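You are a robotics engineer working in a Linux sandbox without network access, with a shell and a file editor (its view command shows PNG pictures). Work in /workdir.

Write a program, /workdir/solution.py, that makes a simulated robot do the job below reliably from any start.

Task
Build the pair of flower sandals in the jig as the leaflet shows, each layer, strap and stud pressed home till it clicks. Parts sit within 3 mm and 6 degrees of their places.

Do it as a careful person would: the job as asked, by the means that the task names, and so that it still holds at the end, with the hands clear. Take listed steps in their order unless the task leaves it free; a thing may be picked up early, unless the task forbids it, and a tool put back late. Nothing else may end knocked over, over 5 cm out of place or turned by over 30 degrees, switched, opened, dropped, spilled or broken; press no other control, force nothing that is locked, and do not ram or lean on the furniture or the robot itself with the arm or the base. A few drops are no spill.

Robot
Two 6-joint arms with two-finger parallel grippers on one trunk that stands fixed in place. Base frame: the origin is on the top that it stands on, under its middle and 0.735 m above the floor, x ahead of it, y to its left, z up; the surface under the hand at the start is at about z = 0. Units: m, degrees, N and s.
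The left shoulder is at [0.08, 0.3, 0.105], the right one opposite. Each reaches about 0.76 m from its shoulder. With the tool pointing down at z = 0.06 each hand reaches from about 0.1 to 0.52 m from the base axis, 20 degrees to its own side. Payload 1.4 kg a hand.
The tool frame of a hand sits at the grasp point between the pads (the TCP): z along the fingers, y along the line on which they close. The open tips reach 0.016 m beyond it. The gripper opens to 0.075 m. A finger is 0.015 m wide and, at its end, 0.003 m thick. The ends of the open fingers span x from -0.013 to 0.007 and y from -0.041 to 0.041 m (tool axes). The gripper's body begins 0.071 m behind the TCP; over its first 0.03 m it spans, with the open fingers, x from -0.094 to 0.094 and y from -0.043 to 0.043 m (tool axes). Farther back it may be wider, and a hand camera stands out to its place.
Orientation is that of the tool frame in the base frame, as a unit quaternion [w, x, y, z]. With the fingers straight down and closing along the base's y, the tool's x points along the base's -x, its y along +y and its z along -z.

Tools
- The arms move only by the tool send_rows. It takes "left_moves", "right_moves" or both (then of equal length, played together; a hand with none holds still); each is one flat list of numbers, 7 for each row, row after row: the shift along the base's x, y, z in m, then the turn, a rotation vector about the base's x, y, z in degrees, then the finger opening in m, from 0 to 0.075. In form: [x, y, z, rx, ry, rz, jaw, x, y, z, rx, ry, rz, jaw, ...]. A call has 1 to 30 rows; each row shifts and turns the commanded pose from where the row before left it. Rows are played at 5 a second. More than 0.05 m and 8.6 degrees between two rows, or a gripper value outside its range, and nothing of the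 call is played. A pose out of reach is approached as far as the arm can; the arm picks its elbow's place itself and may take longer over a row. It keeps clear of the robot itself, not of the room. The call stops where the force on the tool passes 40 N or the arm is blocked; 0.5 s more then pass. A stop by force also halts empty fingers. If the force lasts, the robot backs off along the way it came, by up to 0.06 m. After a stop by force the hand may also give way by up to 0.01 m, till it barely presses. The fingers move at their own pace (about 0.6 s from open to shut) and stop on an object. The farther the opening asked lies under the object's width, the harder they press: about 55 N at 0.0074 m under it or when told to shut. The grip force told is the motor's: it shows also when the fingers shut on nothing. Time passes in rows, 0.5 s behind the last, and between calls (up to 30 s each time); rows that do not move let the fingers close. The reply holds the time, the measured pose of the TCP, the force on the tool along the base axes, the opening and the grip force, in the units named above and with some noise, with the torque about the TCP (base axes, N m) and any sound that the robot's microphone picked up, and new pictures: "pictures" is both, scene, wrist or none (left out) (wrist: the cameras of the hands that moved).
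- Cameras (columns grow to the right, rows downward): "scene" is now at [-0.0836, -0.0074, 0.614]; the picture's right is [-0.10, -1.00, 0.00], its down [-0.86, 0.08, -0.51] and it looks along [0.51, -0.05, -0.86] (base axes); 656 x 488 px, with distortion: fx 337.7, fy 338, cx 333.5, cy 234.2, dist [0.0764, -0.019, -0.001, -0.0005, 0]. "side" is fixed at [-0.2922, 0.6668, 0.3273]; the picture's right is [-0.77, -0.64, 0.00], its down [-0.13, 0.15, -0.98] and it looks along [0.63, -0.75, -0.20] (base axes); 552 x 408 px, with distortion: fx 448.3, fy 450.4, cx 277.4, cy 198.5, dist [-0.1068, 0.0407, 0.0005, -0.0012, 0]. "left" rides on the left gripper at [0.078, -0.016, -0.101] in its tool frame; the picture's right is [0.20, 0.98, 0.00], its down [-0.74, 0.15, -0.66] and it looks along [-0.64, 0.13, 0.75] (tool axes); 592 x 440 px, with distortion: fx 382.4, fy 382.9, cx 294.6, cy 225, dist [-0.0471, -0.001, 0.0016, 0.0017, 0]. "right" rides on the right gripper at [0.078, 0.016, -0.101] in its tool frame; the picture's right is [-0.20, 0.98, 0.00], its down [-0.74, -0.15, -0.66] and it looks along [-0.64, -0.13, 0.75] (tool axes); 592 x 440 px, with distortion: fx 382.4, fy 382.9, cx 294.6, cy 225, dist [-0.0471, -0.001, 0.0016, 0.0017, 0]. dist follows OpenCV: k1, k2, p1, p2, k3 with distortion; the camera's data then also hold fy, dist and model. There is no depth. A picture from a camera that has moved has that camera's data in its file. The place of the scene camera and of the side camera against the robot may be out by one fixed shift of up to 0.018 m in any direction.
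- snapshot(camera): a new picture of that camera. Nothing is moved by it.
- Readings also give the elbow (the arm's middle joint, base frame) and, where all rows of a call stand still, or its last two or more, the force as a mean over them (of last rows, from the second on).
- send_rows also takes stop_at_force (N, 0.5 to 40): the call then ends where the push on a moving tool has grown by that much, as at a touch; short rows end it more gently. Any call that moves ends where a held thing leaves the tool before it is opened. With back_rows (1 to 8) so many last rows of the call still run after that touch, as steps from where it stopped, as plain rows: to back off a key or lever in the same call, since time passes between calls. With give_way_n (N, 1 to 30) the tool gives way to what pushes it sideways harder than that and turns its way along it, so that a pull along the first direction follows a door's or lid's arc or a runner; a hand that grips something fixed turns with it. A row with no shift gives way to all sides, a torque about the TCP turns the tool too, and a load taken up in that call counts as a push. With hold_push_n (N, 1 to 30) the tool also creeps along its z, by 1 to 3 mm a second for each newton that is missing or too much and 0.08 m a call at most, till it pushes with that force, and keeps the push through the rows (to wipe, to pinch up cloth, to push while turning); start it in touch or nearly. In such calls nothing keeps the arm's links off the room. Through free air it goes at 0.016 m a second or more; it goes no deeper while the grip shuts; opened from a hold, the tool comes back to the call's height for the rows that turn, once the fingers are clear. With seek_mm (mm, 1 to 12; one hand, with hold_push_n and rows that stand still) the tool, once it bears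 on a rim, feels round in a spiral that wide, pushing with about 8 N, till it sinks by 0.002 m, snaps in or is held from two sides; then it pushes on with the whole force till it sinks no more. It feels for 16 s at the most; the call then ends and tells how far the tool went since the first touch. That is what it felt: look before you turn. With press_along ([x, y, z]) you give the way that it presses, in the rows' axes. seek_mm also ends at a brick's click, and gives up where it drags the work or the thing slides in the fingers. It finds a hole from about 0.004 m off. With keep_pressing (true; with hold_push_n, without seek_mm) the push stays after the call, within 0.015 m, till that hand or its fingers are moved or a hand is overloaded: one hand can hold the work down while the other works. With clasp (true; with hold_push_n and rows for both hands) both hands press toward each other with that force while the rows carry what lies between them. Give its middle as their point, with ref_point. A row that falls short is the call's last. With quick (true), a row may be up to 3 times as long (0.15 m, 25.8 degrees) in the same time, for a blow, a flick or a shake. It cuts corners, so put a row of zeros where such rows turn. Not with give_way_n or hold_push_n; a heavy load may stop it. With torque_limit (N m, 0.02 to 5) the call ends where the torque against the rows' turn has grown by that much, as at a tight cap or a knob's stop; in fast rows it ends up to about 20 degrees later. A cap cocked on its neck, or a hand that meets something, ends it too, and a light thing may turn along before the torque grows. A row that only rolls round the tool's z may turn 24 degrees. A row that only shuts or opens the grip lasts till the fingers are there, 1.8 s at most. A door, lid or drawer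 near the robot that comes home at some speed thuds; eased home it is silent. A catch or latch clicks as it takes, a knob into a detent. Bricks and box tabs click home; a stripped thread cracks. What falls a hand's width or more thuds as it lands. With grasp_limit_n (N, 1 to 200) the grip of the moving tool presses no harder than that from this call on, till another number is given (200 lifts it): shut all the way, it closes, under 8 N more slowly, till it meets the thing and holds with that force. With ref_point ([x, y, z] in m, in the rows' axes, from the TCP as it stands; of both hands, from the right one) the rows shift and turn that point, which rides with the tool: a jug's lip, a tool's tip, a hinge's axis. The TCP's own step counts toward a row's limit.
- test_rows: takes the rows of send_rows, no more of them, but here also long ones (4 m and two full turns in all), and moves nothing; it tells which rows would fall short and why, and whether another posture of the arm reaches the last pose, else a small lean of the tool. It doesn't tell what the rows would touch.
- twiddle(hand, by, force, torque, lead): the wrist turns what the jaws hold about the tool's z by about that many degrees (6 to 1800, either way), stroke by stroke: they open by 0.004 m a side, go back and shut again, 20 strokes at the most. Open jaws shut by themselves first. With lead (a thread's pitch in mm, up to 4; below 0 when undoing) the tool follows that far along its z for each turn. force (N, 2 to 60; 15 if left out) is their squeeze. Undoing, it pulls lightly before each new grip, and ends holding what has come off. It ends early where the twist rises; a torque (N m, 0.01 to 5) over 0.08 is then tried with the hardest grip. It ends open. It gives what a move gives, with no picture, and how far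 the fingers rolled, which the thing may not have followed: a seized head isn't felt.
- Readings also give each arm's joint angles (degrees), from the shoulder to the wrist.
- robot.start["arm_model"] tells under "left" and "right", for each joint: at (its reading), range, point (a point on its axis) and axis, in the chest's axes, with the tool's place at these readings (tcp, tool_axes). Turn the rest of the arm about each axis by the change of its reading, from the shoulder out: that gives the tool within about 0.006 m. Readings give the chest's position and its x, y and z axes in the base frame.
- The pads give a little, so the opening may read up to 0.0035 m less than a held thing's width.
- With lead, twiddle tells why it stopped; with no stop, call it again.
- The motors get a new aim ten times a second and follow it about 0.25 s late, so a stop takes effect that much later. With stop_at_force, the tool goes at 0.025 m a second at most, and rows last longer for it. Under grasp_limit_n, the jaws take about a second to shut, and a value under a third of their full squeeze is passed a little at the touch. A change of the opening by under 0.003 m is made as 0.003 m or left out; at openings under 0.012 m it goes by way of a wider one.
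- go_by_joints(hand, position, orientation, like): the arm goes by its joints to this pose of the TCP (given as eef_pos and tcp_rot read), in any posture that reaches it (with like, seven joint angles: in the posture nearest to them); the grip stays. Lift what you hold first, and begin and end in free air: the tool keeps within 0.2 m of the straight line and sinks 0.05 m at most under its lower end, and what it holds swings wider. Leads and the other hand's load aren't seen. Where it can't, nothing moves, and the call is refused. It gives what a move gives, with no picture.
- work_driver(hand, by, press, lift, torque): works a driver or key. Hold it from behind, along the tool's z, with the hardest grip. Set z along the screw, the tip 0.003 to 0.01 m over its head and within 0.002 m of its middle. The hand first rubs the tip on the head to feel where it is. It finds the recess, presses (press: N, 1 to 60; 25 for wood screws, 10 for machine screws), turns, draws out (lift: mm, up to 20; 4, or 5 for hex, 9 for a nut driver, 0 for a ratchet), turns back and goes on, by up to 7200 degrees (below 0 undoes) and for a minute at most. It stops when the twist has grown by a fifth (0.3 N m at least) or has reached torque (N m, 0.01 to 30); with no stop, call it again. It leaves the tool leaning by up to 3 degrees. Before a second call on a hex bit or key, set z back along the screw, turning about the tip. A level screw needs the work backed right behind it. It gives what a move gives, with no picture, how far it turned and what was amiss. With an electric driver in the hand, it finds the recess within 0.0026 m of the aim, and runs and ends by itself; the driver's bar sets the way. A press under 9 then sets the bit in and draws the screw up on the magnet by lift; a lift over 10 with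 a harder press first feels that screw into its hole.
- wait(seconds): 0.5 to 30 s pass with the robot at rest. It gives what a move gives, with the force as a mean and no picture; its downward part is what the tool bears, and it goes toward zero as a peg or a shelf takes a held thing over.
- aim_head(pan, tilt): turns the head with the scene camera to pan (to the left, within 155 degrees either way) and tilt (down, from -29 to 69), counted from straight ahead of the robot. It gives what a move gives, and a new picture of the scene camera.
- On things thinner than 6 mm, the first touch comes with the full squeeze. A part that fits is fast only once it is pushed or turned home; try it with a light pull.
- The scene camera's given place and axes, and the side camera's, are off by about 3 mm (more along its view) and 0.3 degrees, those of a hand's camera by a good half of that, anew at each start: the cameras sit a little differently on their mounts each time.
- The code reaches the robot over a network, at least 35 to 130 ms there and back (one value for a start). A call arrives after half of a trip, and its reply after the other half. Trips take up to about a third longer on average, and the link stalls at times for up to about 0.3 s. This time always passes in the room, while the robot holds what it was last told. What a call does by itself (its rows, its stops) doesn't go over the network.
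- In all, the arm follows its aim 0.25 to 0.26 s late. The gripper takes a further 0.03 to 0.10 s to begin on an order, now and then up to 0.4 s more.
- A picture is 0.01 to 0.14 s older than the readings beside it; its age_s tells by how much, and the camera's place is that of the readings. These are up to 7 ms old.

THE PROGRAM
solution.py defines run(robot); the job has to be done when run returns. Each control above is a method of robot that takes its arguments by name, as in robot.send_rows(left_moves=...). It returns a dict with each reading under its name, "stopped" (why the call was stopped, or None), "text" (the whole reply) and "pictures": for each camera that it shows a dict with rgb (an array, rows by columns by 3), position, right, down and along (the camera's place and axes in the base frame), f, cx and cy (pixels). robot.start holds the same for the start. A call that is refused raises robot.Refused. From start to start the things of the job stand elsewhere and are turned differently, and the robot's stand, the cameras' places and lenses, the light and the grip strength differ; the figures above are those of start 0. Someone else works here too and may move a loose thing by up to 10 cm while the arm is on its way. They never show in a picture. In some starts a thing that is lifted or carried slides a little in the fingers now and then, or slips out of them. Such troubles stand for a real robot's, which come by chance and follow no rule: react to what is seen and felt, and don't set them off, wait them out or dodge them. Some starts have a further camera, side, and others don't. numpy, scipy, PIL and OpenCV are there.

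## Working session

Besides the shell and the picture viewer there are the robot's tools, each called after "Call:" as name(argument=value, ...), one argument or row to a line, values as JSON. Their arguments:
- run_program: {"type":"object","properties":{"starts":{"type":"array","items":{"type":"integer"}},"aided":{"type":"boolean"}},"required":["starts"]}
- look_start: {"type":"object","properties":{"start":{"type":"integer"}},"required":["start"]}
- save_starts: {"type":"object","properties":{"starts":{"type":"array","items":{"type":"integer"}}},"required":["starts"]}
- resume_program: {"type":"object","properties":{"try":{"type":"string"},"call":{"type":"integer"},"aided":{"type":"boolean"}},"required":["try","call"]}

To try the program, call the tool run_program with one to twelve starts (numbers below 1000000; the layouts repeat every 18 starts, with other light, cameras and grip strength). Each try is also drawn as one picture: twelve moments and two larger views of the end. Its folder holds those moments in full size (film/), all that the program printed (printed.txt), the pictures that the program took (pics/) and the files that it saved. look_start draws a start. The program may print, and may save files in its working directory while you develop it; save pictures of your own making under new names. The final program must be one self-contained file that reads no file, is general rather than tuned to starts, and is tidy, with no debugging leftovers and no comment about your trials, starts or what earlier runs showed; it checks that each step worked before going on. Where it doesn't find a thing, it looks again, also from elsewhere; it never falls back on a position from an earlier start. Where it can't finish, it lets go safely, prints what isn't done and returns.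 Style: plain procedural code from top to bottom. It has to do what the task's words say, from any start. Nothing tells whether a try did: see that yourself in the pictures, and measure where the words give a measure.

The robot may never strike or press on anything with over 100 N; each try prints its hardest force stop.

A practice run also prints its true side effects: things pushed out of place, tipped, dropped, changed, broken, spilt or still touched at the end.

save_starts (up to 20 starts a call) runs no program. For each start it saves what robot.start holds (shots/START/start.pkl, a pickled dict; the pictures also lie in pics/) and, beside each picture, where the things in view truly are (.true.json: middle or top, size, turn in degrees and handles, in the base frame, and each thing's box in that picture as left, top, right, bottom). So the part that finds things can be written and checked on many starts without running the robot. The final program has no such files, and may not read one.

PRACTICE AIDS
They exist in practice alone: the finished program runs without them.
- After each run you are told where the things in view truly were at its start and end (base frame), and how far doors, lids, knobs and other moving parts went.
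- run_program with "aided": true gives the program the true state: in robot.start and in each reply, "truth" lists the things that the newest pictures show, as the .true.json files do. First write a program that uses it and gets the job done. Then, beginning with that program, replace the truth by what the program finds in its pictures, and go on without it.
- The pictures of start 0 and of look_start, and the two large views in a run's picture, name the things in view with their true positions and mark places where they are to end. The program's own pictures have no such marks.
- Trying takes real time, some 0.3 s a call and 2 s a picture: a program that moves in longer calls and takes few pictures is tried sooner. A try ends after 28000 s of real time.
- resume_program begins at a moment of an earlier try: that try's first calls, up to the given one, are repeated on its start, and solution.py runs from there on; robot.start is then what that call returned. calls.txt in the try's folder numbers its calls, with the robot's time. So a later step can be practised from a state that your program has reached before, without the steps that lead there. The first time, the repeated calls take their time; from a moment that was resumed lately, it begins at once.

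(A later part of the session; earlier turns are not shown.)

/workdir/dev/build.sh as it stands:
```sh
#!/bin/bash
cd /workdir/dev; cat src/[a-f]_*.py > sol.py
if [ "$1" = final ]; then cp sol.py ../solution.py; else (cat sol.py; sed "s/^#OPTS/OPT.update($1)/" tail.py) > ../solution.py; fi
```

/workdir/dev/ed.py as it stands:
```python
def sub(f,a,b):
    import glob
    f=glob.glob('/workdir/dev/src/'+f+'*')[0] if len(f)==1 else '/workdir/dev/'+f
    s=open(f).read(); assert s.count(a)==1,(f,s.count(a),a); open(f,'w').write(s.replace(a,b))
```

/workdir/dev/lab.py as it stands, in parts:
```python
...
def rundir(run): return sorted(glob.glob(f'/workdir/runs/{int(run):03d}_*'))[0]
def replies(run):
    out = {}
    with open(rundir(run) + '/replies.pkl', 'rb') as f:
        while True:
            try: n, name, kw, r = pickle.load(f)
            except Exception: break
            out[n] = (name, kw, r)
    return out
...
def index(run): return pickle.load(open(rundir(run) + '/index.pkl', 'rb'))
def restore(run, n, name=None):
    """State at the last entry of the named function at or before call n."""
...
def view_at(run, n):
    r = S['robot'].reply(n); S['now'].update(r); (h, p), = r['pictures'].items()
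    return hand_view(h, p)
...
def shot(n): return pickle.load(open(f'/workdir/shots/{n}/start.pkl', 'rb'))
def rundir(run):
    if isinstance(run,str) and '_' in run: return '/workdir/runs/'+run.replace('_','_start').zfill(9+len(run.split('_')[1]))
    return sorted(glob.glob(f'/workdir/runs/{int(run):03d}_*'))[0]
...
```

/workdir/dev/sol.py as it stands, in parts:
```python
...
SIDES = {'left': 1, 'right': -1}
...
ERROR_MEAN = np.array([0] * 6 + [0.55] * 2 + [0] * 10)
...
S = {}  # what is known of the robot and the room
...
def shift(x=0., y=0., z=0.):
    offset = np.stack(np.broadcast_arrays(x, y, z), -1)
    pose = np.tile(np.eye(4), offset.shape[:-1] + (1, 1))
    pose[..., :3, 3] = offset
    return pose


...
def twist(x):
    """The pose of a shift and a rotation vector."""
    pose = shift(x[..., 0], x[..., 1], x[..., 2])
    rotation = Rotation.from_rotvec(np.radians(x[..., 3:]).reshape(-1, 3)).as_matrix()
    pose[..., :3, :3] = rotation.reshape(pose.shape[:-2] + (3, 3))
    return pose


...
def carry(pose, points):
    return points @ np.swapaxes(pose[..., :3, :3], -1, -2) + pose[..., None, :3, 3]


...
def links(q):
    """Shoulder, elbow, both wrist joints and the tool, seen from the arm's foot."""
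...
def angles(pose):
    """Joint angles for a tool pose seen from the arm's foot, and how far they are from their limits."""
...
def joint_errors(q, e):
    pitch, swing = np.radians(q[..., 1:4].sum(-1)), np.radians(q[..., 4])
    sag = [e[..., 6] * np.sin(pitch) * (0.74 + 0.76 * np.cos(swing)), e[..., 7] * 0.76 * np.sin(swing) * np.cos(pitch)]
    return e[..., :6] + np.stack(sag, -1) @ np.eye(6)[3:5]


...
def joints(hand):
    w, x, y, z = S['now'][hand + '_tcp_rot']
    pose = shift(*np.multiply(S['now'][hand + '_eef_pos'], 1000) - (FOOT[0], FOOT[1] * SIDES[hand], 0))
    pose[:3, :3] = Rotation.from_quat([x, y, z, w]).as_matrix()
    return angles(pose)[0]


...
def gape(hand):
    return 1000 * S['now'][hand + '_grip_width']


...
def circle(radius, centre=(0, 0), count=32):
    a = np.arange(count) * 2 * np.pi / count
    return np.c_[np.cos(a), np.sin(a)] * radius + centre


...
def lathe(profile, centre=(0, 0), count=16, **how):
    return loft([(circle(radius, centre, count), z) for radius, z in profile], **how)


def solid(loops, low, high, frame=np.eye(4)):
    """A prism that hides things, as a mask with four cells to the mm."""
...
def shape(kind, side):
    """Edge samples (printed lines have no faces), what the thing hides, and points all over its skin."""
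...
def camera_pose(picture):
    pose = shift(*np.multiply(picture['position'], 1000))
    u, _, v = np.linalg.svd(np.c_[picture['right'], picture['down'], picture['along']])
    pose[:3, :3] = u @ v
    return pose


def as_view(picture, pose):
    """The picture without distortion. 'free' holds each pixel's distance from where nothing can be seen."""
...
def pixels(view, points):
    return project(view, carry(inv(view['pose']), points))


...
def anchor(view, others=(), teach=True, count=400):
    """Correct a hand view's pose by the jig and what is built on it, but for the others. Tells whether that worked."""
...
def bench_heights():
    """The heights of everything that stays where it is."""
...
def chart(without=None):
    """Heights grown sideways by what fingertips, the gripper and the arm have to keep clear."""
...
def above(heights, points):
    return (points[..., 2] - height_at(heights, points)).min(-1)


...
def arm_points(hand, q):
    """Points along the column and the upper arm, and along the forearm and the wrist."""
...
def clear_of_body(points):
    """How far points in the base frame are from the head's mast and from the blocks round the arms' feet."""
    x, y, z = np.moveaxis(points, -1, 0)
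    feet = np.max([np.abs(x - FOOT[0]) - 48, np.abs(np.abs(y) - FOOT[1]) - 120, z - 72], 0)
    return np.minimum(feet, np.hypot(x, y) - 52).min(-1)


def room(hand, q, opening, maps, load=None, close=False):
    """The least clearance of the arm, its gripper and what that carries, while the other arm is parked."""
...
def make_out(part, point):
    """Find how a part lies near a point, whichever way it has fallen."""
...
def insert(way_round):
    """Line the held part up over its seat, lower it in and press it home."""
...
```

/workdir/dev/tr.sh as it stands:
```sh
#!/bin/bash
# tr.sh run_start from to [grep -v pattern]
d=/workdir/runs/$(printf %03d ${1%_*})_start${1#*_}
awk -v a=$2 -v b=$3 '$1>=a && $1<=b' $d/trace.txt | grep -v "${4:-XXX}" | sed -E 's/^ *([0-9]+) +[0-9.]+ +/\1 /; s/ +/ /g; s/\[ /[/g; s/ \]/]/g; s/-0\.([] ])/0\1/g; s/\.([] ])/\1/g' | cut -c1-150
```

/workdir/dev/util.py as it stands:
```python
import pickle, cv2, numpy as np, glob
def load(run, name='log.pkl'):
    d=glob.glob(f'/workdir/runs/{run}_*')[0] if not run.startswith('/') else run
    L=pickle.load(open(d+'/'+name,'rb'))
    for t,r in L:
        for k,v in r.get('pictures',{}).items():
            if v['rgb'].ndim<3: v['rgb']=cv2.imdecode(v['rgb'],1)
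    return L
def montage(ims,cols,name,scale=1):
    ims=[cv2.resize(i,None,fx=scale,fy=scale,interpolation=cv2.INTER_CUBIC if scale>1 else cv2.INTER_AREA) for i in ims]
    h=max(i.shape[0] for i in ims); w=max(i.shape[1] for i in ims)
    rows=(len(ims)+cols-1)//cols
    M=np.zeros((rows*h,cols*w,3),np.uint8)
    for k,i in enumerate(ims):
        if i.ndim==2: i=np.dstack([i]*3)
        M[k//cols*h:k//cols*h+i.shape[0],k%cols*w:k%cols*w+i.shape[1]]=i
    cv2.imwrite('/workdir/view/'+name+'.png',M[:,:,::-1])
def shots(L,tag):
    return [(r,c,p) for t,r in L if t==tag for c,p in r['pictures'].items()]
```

```bash
cd /workdir/dev && python - <<'E'
from lab import *
restore('30_46',31,'survey'); R=S['robot'].R
for n in (49,50):
    S['now'].update(R[n][2]); q=joints('right'); print(n,q,S['now']['right_joint angles'],S['now']['right_elbow'],S['now']['right_ft_force'])
    u,f=arm_points('right',q); print(u.round().tolist()); print(f.round().tolist())
m=np.array(R[50][1]['right_moves']).reshape(-1,7)
S['now'].update(R[49][2]); T=links(joints('right'))[-1]; maps=chart()
for row in m:
    p=T[:3,3]+row[:3]*1000; T=twist(np.r_[0,0,0,row[3:6]])@T; T[:3,3]=p; q=angles(T)[0]
    u,f=arm_points('right',q); print(q, f[:,1].min().round(), f[f[:,1].argmin()].round(), room('right',q,75,maps).round())
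print(R[50][2]['text'][-500:])
E
```

```text
49 [ 60.9  48.3  46.4  61.3 -34.2  51.8] [60.9, 48.3, 0.0, 46.4, 61.3, 55.8, 51.9] [0.166, -0.1099, 0.281] [-0.4, 0.1, 1.4]
[[-247.0, -295.0, 52.0], [-247.0, -295.0, 107.0], [-226.0, -256.0, 147.0], [-201.0, -210.0, 194.0], [-177.0, -164.0, 241.0], [-154.0, -122.0, 283.0]]
[[-154.0, -122.0, 283.0], [-128.0, -74.0, 339.0], [-97.0, -18.0, 334.0], [-65.0, 39.0, 329.0], [-34.0, 96.0, 324.0], [-18.0, 122.0, 257.0], [4.0, 162.0, 277.0], [-32.0, 147.0, 223.0]]
50 [ 41.5 -30.7 132.   74.4 -31.5  52.8] [41.5, -30.7, 0.0, 132.0, 74.4, 58.5, 52.9] [-0.0259, -0.3759, 0.3323] [9.0, -2.3, -1.2]
[[-242.0, -299.0, 52.0], [-242.0, -299.0, 107.0], [-266.0, -319.0, 158.0], [-293.0, -343.0, 218.0], [-321.0, -366.0, 278.0], [-346.0, -388.0, 333.0]]
[[-346.0, -388.0, 333.0], [-302.0, -347.0, 383.0], [-254.0, -305.0, 370.0], [-206.0, -263.0, 358.0], [-158.0, -221.0, 346.0], [-152.0, -217.0, 272.0], [-115.0, -184.0, 276.0], [-165.0, -198.0, 234.0]]
[ 59.1  41.1  54.1  62.5 -33.9  51.9] -146.0 [-161. -146.  307.] 71.0
[ 57.4  34.2  61.4  63.7 -33.5  52. ] -170.0 [-170. -170.  326.] 87.0
[ 55.6  27.   69.1  65.  -33.2  52.1] -196.0 [-182. -196.  343.] 101.0
[ 53.9  20.1  76.5  66.2 -32.9  52.2] -222.0 [-196. -222.  356.] 111.0
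[ 52.2  13.2  83.8  67.4 -32.6  52.3] -248.0 [-212. -248.  364.] 117.0
[ 50.5   6.3  91.2  68.6 -32.3  52.4] -274.0 [-230. -274.  370.] 120.0
[ 48.9  -0.4  98.3  69.8 -32.   52.5] -298.0 [-249. -298.  371.] 119.0
[ 47.2  -7.3 105.7  71.  -31.6  52.6] -321.0 [-270. -321.  369.] 115.0
[ 45.4 -14.2 113.   72.2 -31.3  52.7] -344.0 [-292. -344.  363.] 107.0
[ 43.8 -20.8 120.1  73.3 -31.   52.8] -363.0 [-314. -363.  353.] 96.0
[ 42.1 -27.7 127.5  74.5 -30.7  52.9] -381.0 [-337. -381.  340.] 81.0
[ 40.4 -34.4 134.6  75.7 -30.4  53. ] -395.0 [-358. -395.  324.] 64.0
[ 40.4 -34.4 134.6  75.7 -30.4  53. ] -395.0 [-358. -395.  324.] 64.0
0, 74.4, 58.5, 52.9]
right_elbow: [-0.0259, -0.3759, 0.3323]
right joints allow a turn about the tool's z of: [60.0, -200.0]
the right forearm leant on something, up to 216 N
chest position: [0.0001, -0.0003, 0.105]
chest axes: [[1.0, 0.0, 0.0], [0.0, 1.0, 0.0], [0.0, 0.0, 1.0]]
head pan, tilt: [9.6, 58.5]
hardest press of base, trunk or arm so far: 214 N
stops so far: 1
stopped in row 13 (right hand): the arm was blocked (forearm on something outside); the commanded pose is now the measured one
```

```bash
cd /workdir/dev && cat > q41.py <<'E'
from lab import *
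ims=[]
for n,cam in ((0,'side'),(0,'scene'),(10,'scene'),(11,'side')):
    st=shot(n); S['now']=dict(st); S['base']=np.eye(4); S['errors']={h:ERROR_MEAN*0 for h in SIDES}
    if cam not in st['pictures']: cam='scene'
    p=st['pictures'][cam]; v=as_view(p,camera_pose(p)); s=800/v['rgb'].shape[1]
    im=cv2.resize((255*(v['rgb']/255).clip(0,1)**0.8).astype(np.uint8),None,fx=s,fy=s,interpolation=cv2.INTER_CUBIC)
    for h in SIDES:
        for P in arm_points(h,joints(h))[1]:
            d=carry(inv(v['pose']),P[None])[0,2]; u=pixels(v,P[None])[0]*s
            cv2.circle(im,tuple(u.astype(int).tolist()),int(50*v['f']*s/d),(0,255,0),1); cv2.circle(im,tuple(u.astype(int).tolist()),2,(255,0,0),-1)
    ims.append(im[:590])
montage(ims,2,'a',1)
E
python q41.py; for i in $(seq 0 17); do ls ../shots/$i/pics 2>/dev/null | grep -c side.png; done | tr '\n' ' '
```

```text
1 1 1 1 1 1 1 1 1 1 1 1 1 1 1 1 1 1 
```

View /workdir/view/a.png

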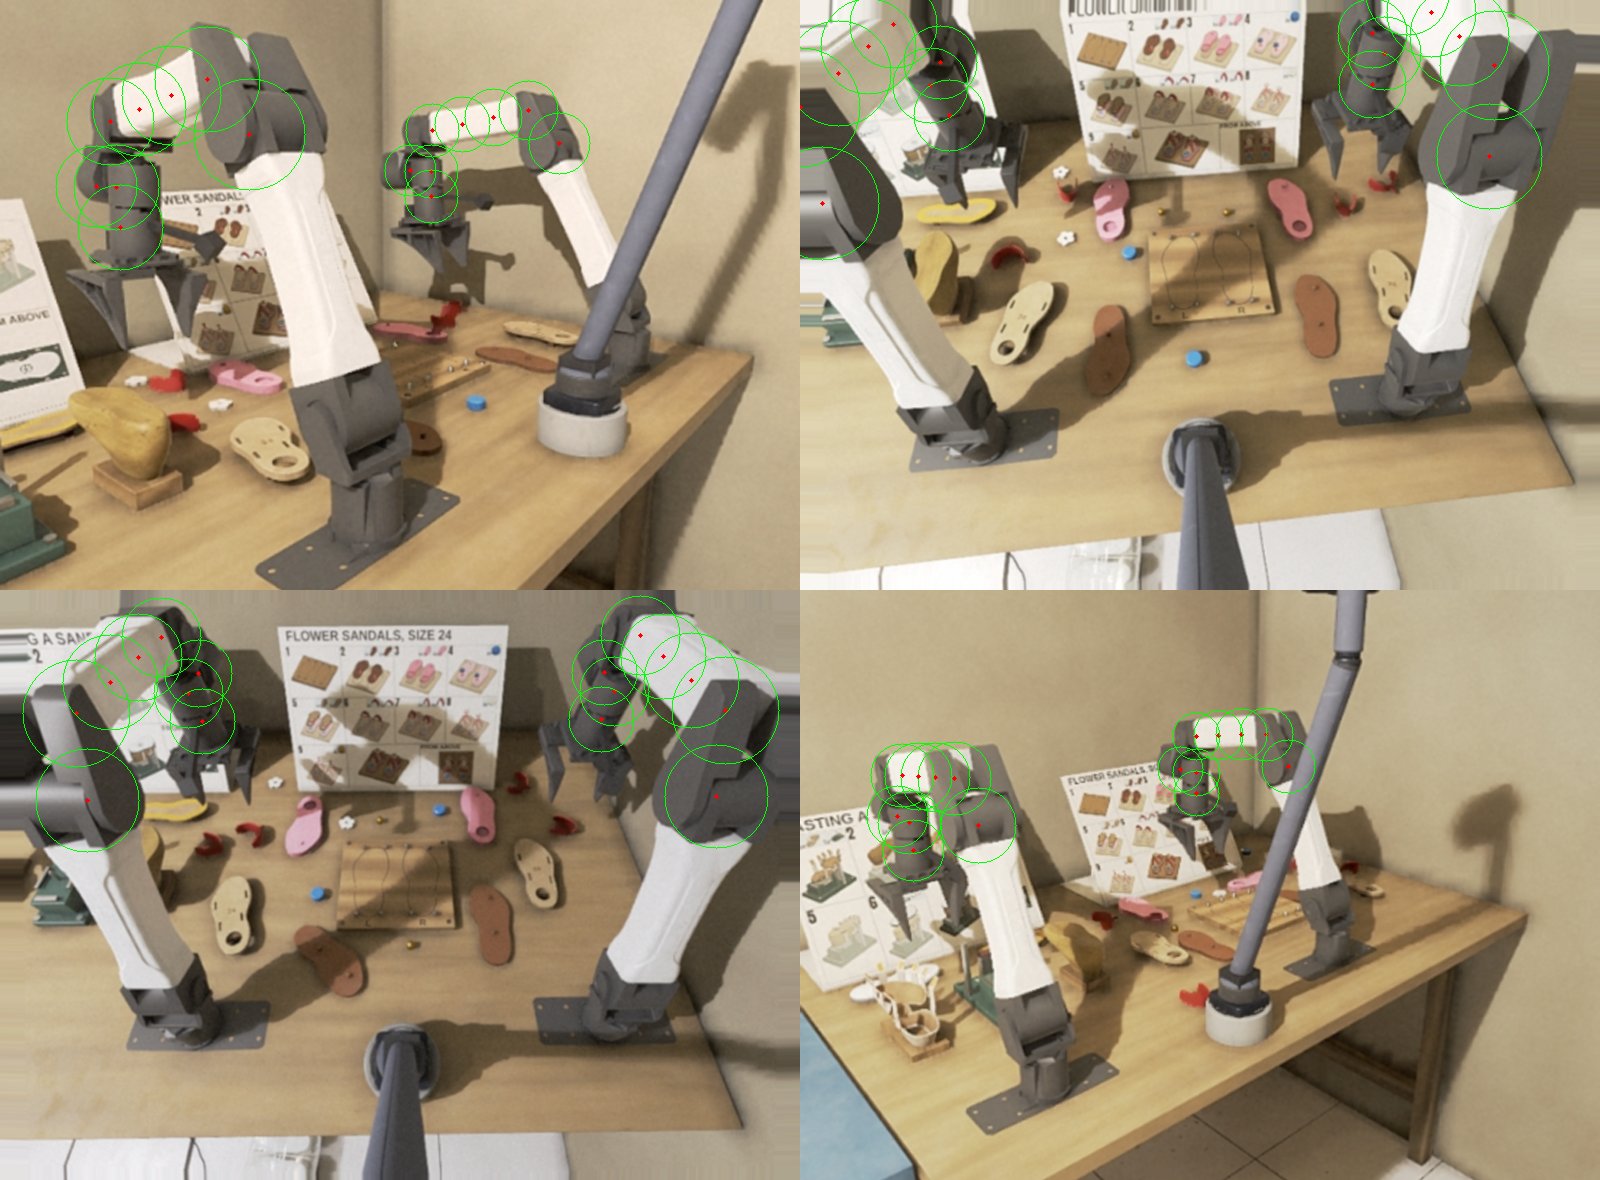

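```bash
cd /workdir/dev && python - <<'E'
from ed import sub
sub('a',"""FURNITURE = [(-500, 700, -700, -447, 900), (440,""","""WALL = -447
FURNITURE = [(-500, 700, -700, WALL, 900), (440,""")
sub('c',"for z in (50, 115, 180, 245)]))","for z in (0, 60, 120, 180, 245)]))")
sub('c',"""    return np.min([above(maps['tips' if close else 'wide'], tips), above(maps['tight' if close else 'wide'], body) - 2,
                   above(maps['arm'], fore) - 45, 2.5 * clear_of_body(as_read),""","""    wall = [points[..., 1].min(-1) - bulk - WALL for points, bulk in ((fore[..., :3, :], 75), (fore, 42), (body, 0))]
    return np.min([above(maps['tips' if close else 'wide'], tips), above(maps['tight' if close else 'wide'], body) - 2,
                   above(maps['arm'], fore) - 45, 2.5 * clear_of_body(as_read), *wall,""")
E
./build.sh; python - <<'E'
import glob,pickle,re,os
import sys; sys.path.insert(0,'/workdir/dev')
k=0
for f in sorted(glob.glob('/workdir/runs/*/replies.pkl')):
    seen=set(); k+=1
    with open(f,'rb') as h:
        while True:
            try: n,name,kw,r=pickle.load(h)
            except Exception: break
            for l in r['text'].split('\n'):
                if ('leant' in l or 'hardest' in l) and l not in seen:
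                    seen.add(l); print(f.split('/')[3],n,l)
print(k)
E
```

```text
016_start11 583 the right forearm leant on something, up to 38 N
016_start11 583 hardest press of base, trunk or arm so far: 32 N
016_start11 585 the right forearm leant on something, up to 28 N
016_start11 586 the right forearm leant on something, up to 27 N
016_start11 587 the right forearm leant on something, up to 40 N
016_start11 587 hardest press of base, trunk or arm so far: 40 N
019_start12 751 the right forearm leant on something, up to 5 N
019_start12 757 the right forearm leant on something, up to 18 N
019_start12 758 the right forearm leant on something, up to 37 N
019_start12 758 hardest press of base, trunk or arm so far: 34 N
019_start12 759 the right forearm leant on something, up to 26 N
019_start12 845 the right forearm leant on something, up to 24 N
019_start12 846 the right forearm leant on something, up to 32 N
019_start12 847 the right forearm leant on something, up to 41 N
019_start12 848 the right forearm leant on something, up to 7 N
019_start12 849 the right forearm leant on something, up to 19 N
019_start12 851 the right forearm leant on something, up to 15 N
019_start12 852 the right forearm leant on something, up to 22 N
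019_start15 531 stops so far: 1, the hardest at 44 N
022_start12 1 hardest press of base, trunk or arm so far: 34 N
023_start25 165 stops so far: 1, the hardest at 46 N
023_start25 190 stops so far: 2, the hardest at 48 N
023_start30 565 the right forearm leant on something, up to 9 N
023_start30 566 the right forearm leant on something, up to 27 N
023_start30 567 the right forearm leant on something, up to 25 N
023_start30 568 the right forearm leant on something, up to 38 N
023_start30 568 hardest press of base, trunk or arm so far: 35 N
023_start30 569 the right forearm leant on something, up to 11 N
023_start30 570 the right forearm leant on something, up to 23 N
023_start30 571 the right forearm leant on something, up to 17 N
023_start30 572 the right forearm leant on something, up to 16 N
023_start30 573 the right forearm leant on something, up to 40 N
023_start30 573 hardest press of base, trunk or arm so far: 38 N
023_start30 574 the right forearm leant on something, up to 4 N
023_start30 576 the right forearm leant on something, up to 21 N
023_start30 577 the right forearm leant on something, up to 5 N
023_start30 578 the right forearm leant on something, up to 7 N
023_start30 579 the right forearm leant on something, up to 36 N
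023_start30 581 the right forearm leant on something, up to 13 N
023_start30 582 the right forearm leant on something, up to 24 N
027_start45 306 stops so far: 1, the hardest at 40 N
030_start46 50 the right forearm leant on something, up to 216 N
030_start46 50 hardest press of base, trunk or arm so far: 214 N
030_start46 51 the right forearm leant on something, up to 40 N
41
```

```bash
cd /workdir/dev && bash tr.sh 30_49 0 2000 | grep -n "DROP\|TROUBLE" | tail -12; n=$(bash tr.sh 30_49 0 2000 | grep "DROP left stud" | cut -d' ' -f1); bash tr.sh 30_49 $n $((n+150)) "guess\|travel\|fit jig\|fit tread" | head -130
```

```text
675:382 DROP right footbed 6 9
676:383 TROUBLE travel drop right footbed
974:582 TROUBLE locate the left instep strap is not where it was
1292:788 DROP left stud 4 13
1294:789 TROUBLE travel drop left stud
1488:936 TROUBLE seat the left stud does not sit right
1510:944 TROUBLE plan_shove the left stud can be neither grasped nor pushed clear
1532:952 TROUBLE plan_shove the left stud can be neither grasped nor pushed clear
1557:967 TROUBLE plan_shove the left stud can be neither grasped nor pushed clear
1602:1021 TROUBLE plan_shove the left stud can be neither grasped nor pushed clear
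1653:1079 TROUBLE locate the left stud is not where it was
1701:1139 TROUBLE plan_shove the left stud can be neither grasped nor pushed clear
788 fit stud 1 q=1.00 n=18 [0.8 0.1 0 0 0 0]
788 deliver
788 seat [0 0 0 0 0 -60]
788 insert [0 0 0 0 0 -60]
788 DROP left stud 4 13
789 !! None thud 
789 back_off
790 fingers 42 -> 42.4 0.0
790 fit_part left stud
790 search left stud
790 survey array(32, 3)
794 make_out left stud [220.3 36.1 6.2]
802 made out [219.8 39.5 6.1 50.9 45.1 -76.7] tilt 62 level True truth [525 -2 7] yaw -18.0 tilt 103 z [-0.004, 0.018] | mine [519.8 -3 6.1] 5s
802 plan left stud right grip [-8.9 0 15.2 -58.6 0 170.2] seating False 4.8s
802 pick left stud right grip [-8.9 0 15.2 -58.6 0 170.2] seating False
803 fingers 28 -> 28.0 0.1
805 go [0 -0.1 0 0.3 0 0.1] z 55.2 F [-3.1 -1.7 -1.1]
806 fit stud 1 q=0.90 n=40 [0.5 -1.1 0.1 0 0 -4.9]
806 located [220.3 38.4 6.2 53.4 43.4 -81] truth [525 -2 7] yaw -18.0 tilt 103 z [-0.004, 0.018] | mine [520.3 -4.1 6.1]
807 go [0.6 0 1.1 -0.3 -0.4 -0.4] z 34.8 F [-3.8 -2.2 -0.2]
808 fit stud 1 q=0.72 n=40 [-0.8 -0.3 -0.1 0 0 -1.2]
808 located [219.5 38.1 6 53.9 42.9 -82.1] truth [525 -2 7] yaw -18.0 tilt 103 z [-0.004, 0.018] | mine [519.5 -4.4 6.1]
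809 go [0.1 0.4 -0.1 0.1 0 -0.2] z 23.9 F [1.7 1.3 0.6]
812 go [-0.9 0 -0.3 -0.1 0.1 0.2] z 20.9 F [-5.3 -2.9 -1.2]
813 fingers 0 -> 12.8 39.3
814 go [0.6 0.1 1.8 0.1 -0.2 0] z 53.6 F [6.8 3.1 1.1]
815 fit stud 1 q=0.63 n=19 [0.9 0.3 0 0 0 0]
815 fit stud 1 q=0.63 n=19 [1 0.3 0 0 0 0]
815 deliver
815 put_down [141.4 -138.3 5 -22.8 18.9 98.6] [141.4 -138.3 0 0 0 100.5]
817 fit stud 1 q=0.83 n=18 [1.2 0.3 0 0 0 0]
818 go [0.5 -0.7 -1.5 -0.1 0.1 -0.2] z 30.3 F [-0.6 0.4 0.8]
819 fit stud 1 q=0.83 n=18 [1.3 0.3 0 0 0 0]
821 go [0.1 0 -0.9 -0.2 0 0.2] z 22.3 F [-2.1 -0.2 4.2]
822 fingers 28 -> 28.0 0.1
823 go [-1 0.4 1.3 0 0.1 0.2] z 56.1 F [2.7 0.3 -0.7]
823 search left stud
823 survey array(33, 3)
826 make_out left stud [143.6 -145.8 6.5]
833 made out [143 -143.7 5.8 0.2 -0.1 -1.1] tilt 0 level True truth [447 -183 6] yaw 138.0 tilt 180 z [0.0, 0.013] | mine [443 -186.2 5.8] 5s
833 plan left stud right grip [-0.7 1.3 17.5 0 0 120] seating True 1.5s
833 pick left stud right grip [-0.7 1.3 17.5 0 0 120] seating True
834 fingers 28 -> 27.6 0.0
836 go [0.4 0.2 1.1 -0.4 0.1 0.2] z 58.3 F [2.3 0.8 1]
837 fit stud 1 q=0.95 n=44 [0.1 -1.3 0.1 0 0 -1.7]
837 located [143.1 -144.9 5.9 0.2 -0.1 -2.8] truth [447 -183 6] yaw 138.0 tilt 180 z [0.0, 0.013] | mine [443.1 -187.4 5.8]
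838 go [0.6 -0.5 -2.4 0.1 0.2 0.1] z 37.4 F [1.1 0.3 1.1]
839 fit stud 1 q=0.98 n=44 [-0.3 0.1 0.1 0 0 0.1]
839 located [142.8 -144.8 5.9 0.2 -0.1 -2.7] truth [447 -183 6] yaw 138.0 tilt 180 z [0.0, 0.013] | mine [442.8 -187.3 5.8]
840 go [0.3 0.2 0.6 0.2 0.1 0.2] z 26.4 F [-1.2 0.2 -0.9]
841 go [-0.1 0.3 0.2 -0.3 0.1 0.3] z 23.4 F [-1.4 0.6 0.2]
842 fingers 0 -> 12.0 33.6
843 go [0.4 0.5 1.8 0 0 0.1] z 55.1 F [-0.9 0.2 -0.2]
844 fit stud 1 q=1.00 n=16 [0.5 0.1 0 0 0 0]
844 deliver
844 seat [0 0 0 0 0 45]
844 insert [0 0 0 0 0 45]
846 go [-0.2 0.1 -0.7 0 -0.2 -0.1] z 115.2 F [-1.4 -2.6 -1.9]
847 fit stud 1 q=0.88 n=16 [0.4 0.1 0 0 0 0]
847 aim [0 -0.4 -20.2 0.1 -0.2 -0.2] slip [0.1 -0.4 0 0 0 0]
850 go [-0.6 -0.2 -1.4 0.1 0.3 0] z 104.4 F [1.8 2.7 7.3]
851 fit stud 1 q=0.71 n=17 [0.7 0.2 0 0 0 0]
851 fit stud 1 q=0.65 n=17 [0.7 0.2 0 0 0 0]
851 aim [-0.9 -0.3 -10.5 0.1 0.4 -0.1] slip [0.2 -0.7 0 0 0 0]
854 go [-1.1 0 -0.9 -0.2 0.3 0] z 103.6 F [-0.3 1.9 13.6]
855 fit stud 1 q=0.76 n=17 [0.6 0.2 0 0 0 0]
855 aim [-1.7 -0.1 -10.4 -0.3 0.6 -0.1] slip [0.1 -0.7 0 0 0 0]
858 go [-2 -0.3 -0.7 0.3 0.4 0.1] z 102.8 F [-1.9 -1.4 16.2]
859 fit stud 1 q=0.88 n=16 [0.3 0.3 0 0 0 0]
859 aim [-2.4 -0.4 -9.8 0.2 0.6 0.2] slip [0 -0.4 0 0 0 0]
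860 go [-1.8 -0.2 -1.1 -0.1 0.7 0.1] z 102.2 F [-1.1 -0.3 17.9]
861 go [-1.1 -0.1 -1.5 -0.1 0.8 0.1] z 100.7 F [0.2 -0.4 21.7]
862 go [-1.5 0.8 -1.2 0.4 0.4 0.1] z 99.5 F [-0.9 -1.7 23.1]
863 go [-1.3 0.6 -1.1 0.1 0.6 -0.2] z 98.2 F [0.6 -1.1 24.5]
864 go [-1 0.4 -0.1 0.3 0.4 -0.2] z 96.7 F [-1.3 -2.4 22.9]
865 push 5 [27.7 46.8 104.2] F [0.7 -1.6 8.5] w 12.0
868 go [0.4 -1.2 -0.6 -0.2 0 0] z 103.2 F [0.3 -0.9 12.3]
869 fit stud 1 q=0.94 n=16 [0.2 0.3 0 0 0 0]
869 aim [-1.7 -0.7 -9.1 -0.3 0.1 0.3] slip [-0.1 -0.3 0 0 0 0]
872 go [-0.6 -0.2 -0.3 0 0.2 -0.1] z 103.3 F [1.4 1.1 15.4]
873 fit stud 1 q=0.69 n=16 [0.3 0.1 0 0 0 0]
873 fit stud 1 q=0.87 n=15 [0.2 0.7 0 0 0 0]
873 aim [-0.6 0.1 -8.8 0.2 0 -0.2] slip [-0.5 -0.5 0 0 0 0]
874 go [-0.1 0.1 -1.6 0.3 0 -0.2] z 101.8 F [2.5 0.7 16.9]
875 go [0.1 1.3 -1.8 -0.1 0.4 0] z 100.6 F [-0.3 -0.1 20]
876 go [0.8 1.5 -1.6 -0.1 0.1 0.1] z 99.3 F [-0.2 -1.4 21.5]
877 go [0.2 1.5 -0.7 0.6 -0.2 0.1] z 97.8 F [0.1 0.4 24.3]
878 push 5 [25.4 45.5 104.4] F [1.2 -1.6 8.1] w 12.0
879 push 8 [25.8 45.6 104.7] F [-1.2 -2.7 7.3] w 12.0
880 go [0.3 -0.1 -0.3 0.4 -0.1 -0.6] z 104.3 F [1.4 1.3 10.8]
881 fit stud 1 q=0.80 n=15 [0 0.1 0 0 0 0]
881 aim [1.7 1 -9.6 0.4 -0.2 -0.7] slip [-0.6 -0.5 0 0 0 0]
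884 go [-0.1 0.9 -0.7 0.1 0 0.1] z 103.6 F [-0.1 -0.2 11.3]
885 fit stud 1 q=0.80 n=15 [0.1 0 0 0 0 0]
885 aim [0.6 0.8 -10 0 0.1 0.1] slip [-0.5 -0.6 0 0 0 0]
887 go [-0.2 0.5 -1.2 0.3 0.2 0.1] z 102.8 F [-1.1 -1.8 15]
888 fit stud 1 q=0.80 n=15 [0 0 0 0 0 0]
888 aim [-0.2 -0.1 -9.4 0.2 0.2 -0.1] slip [-0.5 -0.5 0 0 0 0]
889 go [-1.3 0.3 -1.9 0.1 0.4 0] z 101.5 F [-1 -0.8 18.8]
890 go [-1.3 0 -2.3 0 0.5 -0.1] z 100.3 F [-3.5 -2.3 21.8]
891 go [-0.6 0.5 -1.3 0.2 0.5 0.1] z 99.0 F [-1.8 -1.5 24.1]
892 go [-1.5 0.7 -0.4 0 0.5 0] z 97.5 F [-2.5 -2.1 24.6]
893 push 5 [29.4 47.8 104.5] F [-1.4 -2.9 7.4] w 12.0
894 push 8 [29.1 48.2 104.1] F [0.8 0.5 5.3] w 12.0
897 go [-1.6 -2.2 0.4 -0.4 0 -0.2] z 104.0 F [1.3 0 6.1]
898 fit stud 1 q=0.93 n=15 [-0.1 -0.2 0 0 0 0]
898 aim [-3.7 -4.2 -8.2 -0.6 0.1 -0.2] slip [-0.4 -0.3 0 0 0 0]
901 go [-2 -2.7 0 -0.8 0.6 -0.1] z 103.9 F [4.9 5.7 10.2]
902 fit stud 1 q=1.00 n=15 [-0.1 -0.1 0 0 0 0]
902 aim [-2.6 -3.2 -8.3 -0.9 0.7 -0.2] slip [-0.4 -0.3 0 0 0 0]
905 go [0.1 2.9 -0.3 0.7 -0.2 0] z 104.1 F [3.4 4.6 11.8]
906 fit stud 1 q=0.73 n=15 [0 -0.1 0 0 0 0]
906 fit stud 1 q=0.80 n=15 [-0.1 -0.5 0 0 0 0]
906 aim [2 2 -8.6 1 -0.3 -0.2] slip [-0.1 -0.2 0 0 0 0]
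909 go [1.5 1.2 0.3 0.3 -0.3 0.3] z 104.5 F [-1.5 -1.2 -0.3]
910 fit stud 1 q=0.94 n=16 [0 -0.2 0 0 0 0]
910 aim [4.2 5.1 -7.5 0.3 -0.7 1] slip [0.1 -0.1 0 0 0 0]
913 go [-3.3 -2.1 -0.5 -0.3 1 0.1] z 105.1 F [1 0.7 1.9]
914 go [-2 -1.2 -0.6 0.1 0.8 -0.3] z 103.6 F [-0.6 -2.7 0.4]
915 go [-2.1 0.7 -0.8 0 0.7 0.1] z 102.4 F [2.3 2.2 3.8]
916 go [-1.7 1.6 -1.3 0.2 0.4 0.1] z 101.1 F [-0.5 -3.3 4.5]
917 go [-0.8 2.3 -1.9 0.4 0.5 0.1] z 99.6 F [1.5 -0.5 8.7]
918 push 5 [30.1 43.7 101.5] F [0.5 -1.1 6.5] w 12.0
919 push 8 [27.1 41.7 98.8] F [-1.6 -6 7.7] w 12.0
920 push 10 [27.4 41.5 98.4] F [0.3 -1.2 13.1] w 12.0
921 push 16 [27.1 41.2 97.7] F [0.3 -1.7 16.6] w 12.0
922 push 22 [27.5 40.8 96.7] F [-1.3 -2.6 22.2] w 12.0
923 push 27 [27.2 40.2 93.9] F [-4 -2.8 26.2] w 12.0
924 fit stud 1 q=0.73 n=15 [0.2 -0.1 0 0 0 0]
924 fit stud 1 q=0.73 n=15 [0.2 -0.1 0 0 0 0]
```

```bash
cd /workdir/dev && python - <<'E'
import lab
from lab import *
restore('30_46',100,'fit_part')
for run,ns,base in (('16_11',(583,587),(-305,340)),('19_12',(758,847),(-305,140)),('23_30',(568,573),(-305,140)),('30_46',(50,),(-305,-10))):
    R=replies(run); S['base']=shift(*base); S['errors']={h:ERROR_MEAN.copy() for h in SIDES}; S['bench']=bench_heights()
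    for n in ns:
        S['now'].update(R[n][2]); q=joints('right'); f=arm_points('right',q)[1]
        print(run,n,q,'elbow',f[0].round(),'wrist',f[-3:].round().tolist(),'room',room('right',q,gape('right'),chart(),close=True).round())
ims=[]
for n0,n1 in ((794,802),(826,833)):
    a=restore('30_49',n0,'make_out'); R=S['robot'].R
    for n in range(n0+1,n1+1):
        if R[n][1].get('pictures')=='wrist':
            v=view_at('30_49',n); u=pixels(v,a[1][None])[0].astype(int)
            ims.append(cv2.resize(v['rgb'].clip(0,255).astype(np.uint8)[u[1]-30:u[1]+30,u[0]-30:u[0]+30],None,fx=6,fy=6,interpolation=cv2.INTER_CUBIC))
montage(ims,3,'a',1)
E
```

```text
16_11 583 [-71.4  43.7  75.1  81.  -33.4  44. ] elbow [-180. -152.  296.] wrist [[-111.0, -359.0, 161.0], [-96.0, -404.0, 144.0], [-91.0, -339.0, 126.0]] room -801.0
16_11 587 [-72.1  43.6  70.3  89.9 -32.8  42.7] elbow [-183. -152.  296.] wrist [[-116.0, -360.0, 184.0], [-102.0, -404.0, 164.0], [-97.0, -338.0, 150.0]] room -781.0
19_12 758 [-47.3  17.  119.   69.4 -30.3  62.9] elbow [-179. -231.  358.] wrist [[-56.0, -365.0, 156.0], [-25.0, -398.0, 135.0], [-50.0, -337.0, 121.0]] room -810.0
19_12 847 [-46.8  17.2 118.9  70.6 -29.9  62.6] elbow [-178. -231.  357.] wrist [[-55.0, -362.0, 156.0], [-24.0, -395.0, 134.0], [-50.0, -334.0, 122.0]] room 10.0
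23_30 568 [-49.6  -1.8 132.2  25.9 -40.6 -66.5] elbow [-237. -169.  369.] wrist [[-72.0, -363.0, 188.0], [-42.0, -398.0, 208.0], [-41.0, -355.0, 157.0]] room -737.0
23_30 573 [-51.   -4.2 130.5  34.7 -41.6 -68.5] elbow [-245. -160.  368.] wrist [[-83.0, -360.0, 202.0], [-53.0, -397.0, 218.0], [-53.0, -350.0, 170.0]] room -727.0
30_46 50 [ 41.5 -30.7 132.   74.4 -31.5  52.8] elbow [-331. -386.  332.] wrist [[-138.0, -216.0, 269.0], [-101.0, -182.0, 273.0], [-151.0, -196.0, 231.0]] room -14.0
```

View /workdir/view/a.png

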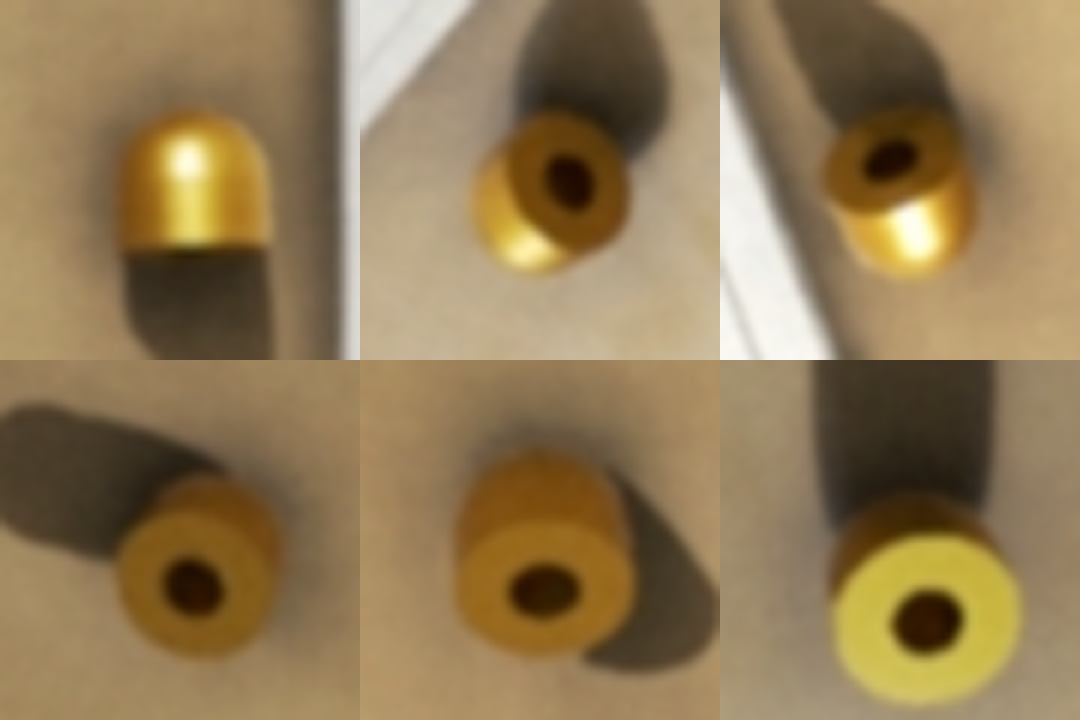

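```bash
cd /workdir/dev && python - <<'E'
from ed import sub
sub('a',"""        return [lathe([(6.9, 0)] + dome, count=32, upright=2)], solid([circle(6.9)], 0, 6.5)""",
"""        mouth = lathe([(2.6, 0), (2.6, 3)], count=24, hole=True)[:24]
        return [lathe([(6.9, 0)] + dome, count=32, upright=2), mouth], solid([circle(6.9)], 0, 6.5)""")
E
./build.sh; cat > q42.py <<'E'
import lab,sys
from lab import *
def redo(run,n0):
    a=restore(run,n0,'make_out'); R=S['robot'].R
    n1=min(e[0] for e in index(run) if e[0]>n0)
    ns=[n for n in range(n0+1,n1+1) if R[n][1].get('pictures')=='wrist'][:3]
    out=[]
    def vr(point,distance,others=()):
        vs=[view_at(run,n) for n in ns]
        for v in vs: anchor(v,others,teach=False)
        out.extend(vs)
        return vs
    lab.views_round=vr
    part=[p for p in S['parts'] if p['name']==a[0]['name']][0]
    lab.make_out(part,a[1])
    return part,out
if __name__=='__main__':
    for x in sys.argv[1:]:
        run,n=x.split(':'); redo(run,int(n))
E
python q42.py 30_49:794 30_49:826 | cut -c1-170; python - <<'E'
import re
from lab import *
restore('30_46',100,'fit_part')
for run,ns in (('16_11',(583,587)),('19_12',(751,758,847)),('23_30',(565,568,573))):
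    t=open(rundir(run)+'/trace.txt').read()
    base=np.array(re.findall(r'base \[(.*?)\]',t)[0].split(),float); e=np.array(re.findall(r'errors \[(.*?)\]',t)[-1].split(),float)
    R=replies(run); S['base']=shift(*base); S['errors']['right']=e
    for n in ns:
        S['now'].update(R[n][2]); q=joints('right'); f=arm_points('right',q)[1]; g=arm_points('right',q+joint_errors(q,e))[1]
        print(run,n,q,'as modelled',f[-4:,1],'true',g[-4:,1])
E
```

```text
 794 1458.7 make_out left stud [220.3  36.1   6.2]
 794 1479.7   guess 0.3 0.54 [219.8  35.6   4.2  -0.2   0.    0.2]
 794 1479.7   guess 8 0.62 [220.1  40.    6.8  64.   57.6 -79.1]
 794 1479.7   guess 8 0.61 [219.7  39.5   6.   49.9  48.1 -80.5]
 794 1479.7   guess 8 0.66 [222.   35.5   4.6 -44.9  -0.6 154. ]
 794 1479.7   guess 8 0.64 [222.   35.5   4.5 -48.7   8.  171.7]
 794 1479.7   guess 8 0.62 [219.7  39.5   5.9  52.2  42.2 -71.2]
 794 1479.7 made out [222.   35.5   3.6 -44.9  -0.6 154. ] tilt 32 level True truth [525.  -2.   7.] yaw -18.0 tilt 103 z [-0.004, 0.018] | mine [522.   -7.    3.6] 5s
 826 1525.2 make_out left stud [ 143.6 -145.8    6.5]
 826 1545.8   guess 0.3 0.89 [ 143.  -143.7    5.8   -0.1   -0.1   -0.6]
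 826 1545.8   guess 8 0.90 [ 143.1 -144.5    5.8   -8.4    6.6   98.2]
 826 1545.8   guess 8 0.89 [ 143.5 -144.     5.8    8.3   -8.  -162.9]
 826 1545.8   guess 8 0.90 [ 143.3 -144.3    5.9   -8.9    2.4   81.1]
 826 1545.8   guess 8 0.90 [ 143.5 -144.     5.8    4.2   -7.  -120.1]
 826 1545.8   guess 8 0.91 [ 143.2 -143.9    5.6    0.9   -4.3  -76.9]
 826 1545.8 made out [ 143.  -143.7    5.8   -0.1   -0.1   -0.6] tilt 0 level True truth [ 447. -183.    6.] yaw 138.0 tilt 180 z [0.0, 0.013] | mine [ 443.  -186.2    5.
16_11 583 [-71.4  43.7  75.1  81.  -33.4  44. ] as modelled [-382.6 -359.  -403.6 -339.1] true [-385.5 -361.7 -406.3 -341.8]
16_11 587 [-72.1  43.6  70.3  89.9 -32.8  42.7] as modelled [-388.4 -360.2 -403.7 -338.2] true [-391.7 -363.3 -406.9 -341.4]
19_12 751 [-45.6  16.6 119.   64.6 -30.5  64.8] as modelled [-386.  -367.9 -401.5 -342.4] true [-391.5 -376.7 -411.7 -351.9]
19_12 758 [-47.3  17.  119.   69.4 -30.3  62.9] as modelled [-392.9 -369.7 -402.9 -342.1] true [-398.2 -378.3 -413.2 -351.6]
19_12 847 [-46.8  17.2 118.9  70.6 -29.9  62.6] as modelled [-391.4 -367.4 -400.  -339.3] true [-396.8 -376.  -410.3 -348.7]
23_30 565 [-49.6  -2.3 131.8  27.  -40.9 -66.4] as modelled [-345.3 -368.  -402.8 -359.4] true [-350.5 -377.  -411.2 -368.6]
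23_30 568 [-49.6  -1.8 132.2  25.9 -40.6 -66.5] as modelled [-345.9 -368.8 -403.6 -360.4] true [-351.1 -377.8 -412.  -369.6]
23_30 573 [-51.   -4.2 130.5  34.7 -41.6 -68.5] as modelled [-346.9 -365.8 -402.5 -355.7] true [-351.8 -374.7 -411.  -365. ]
```

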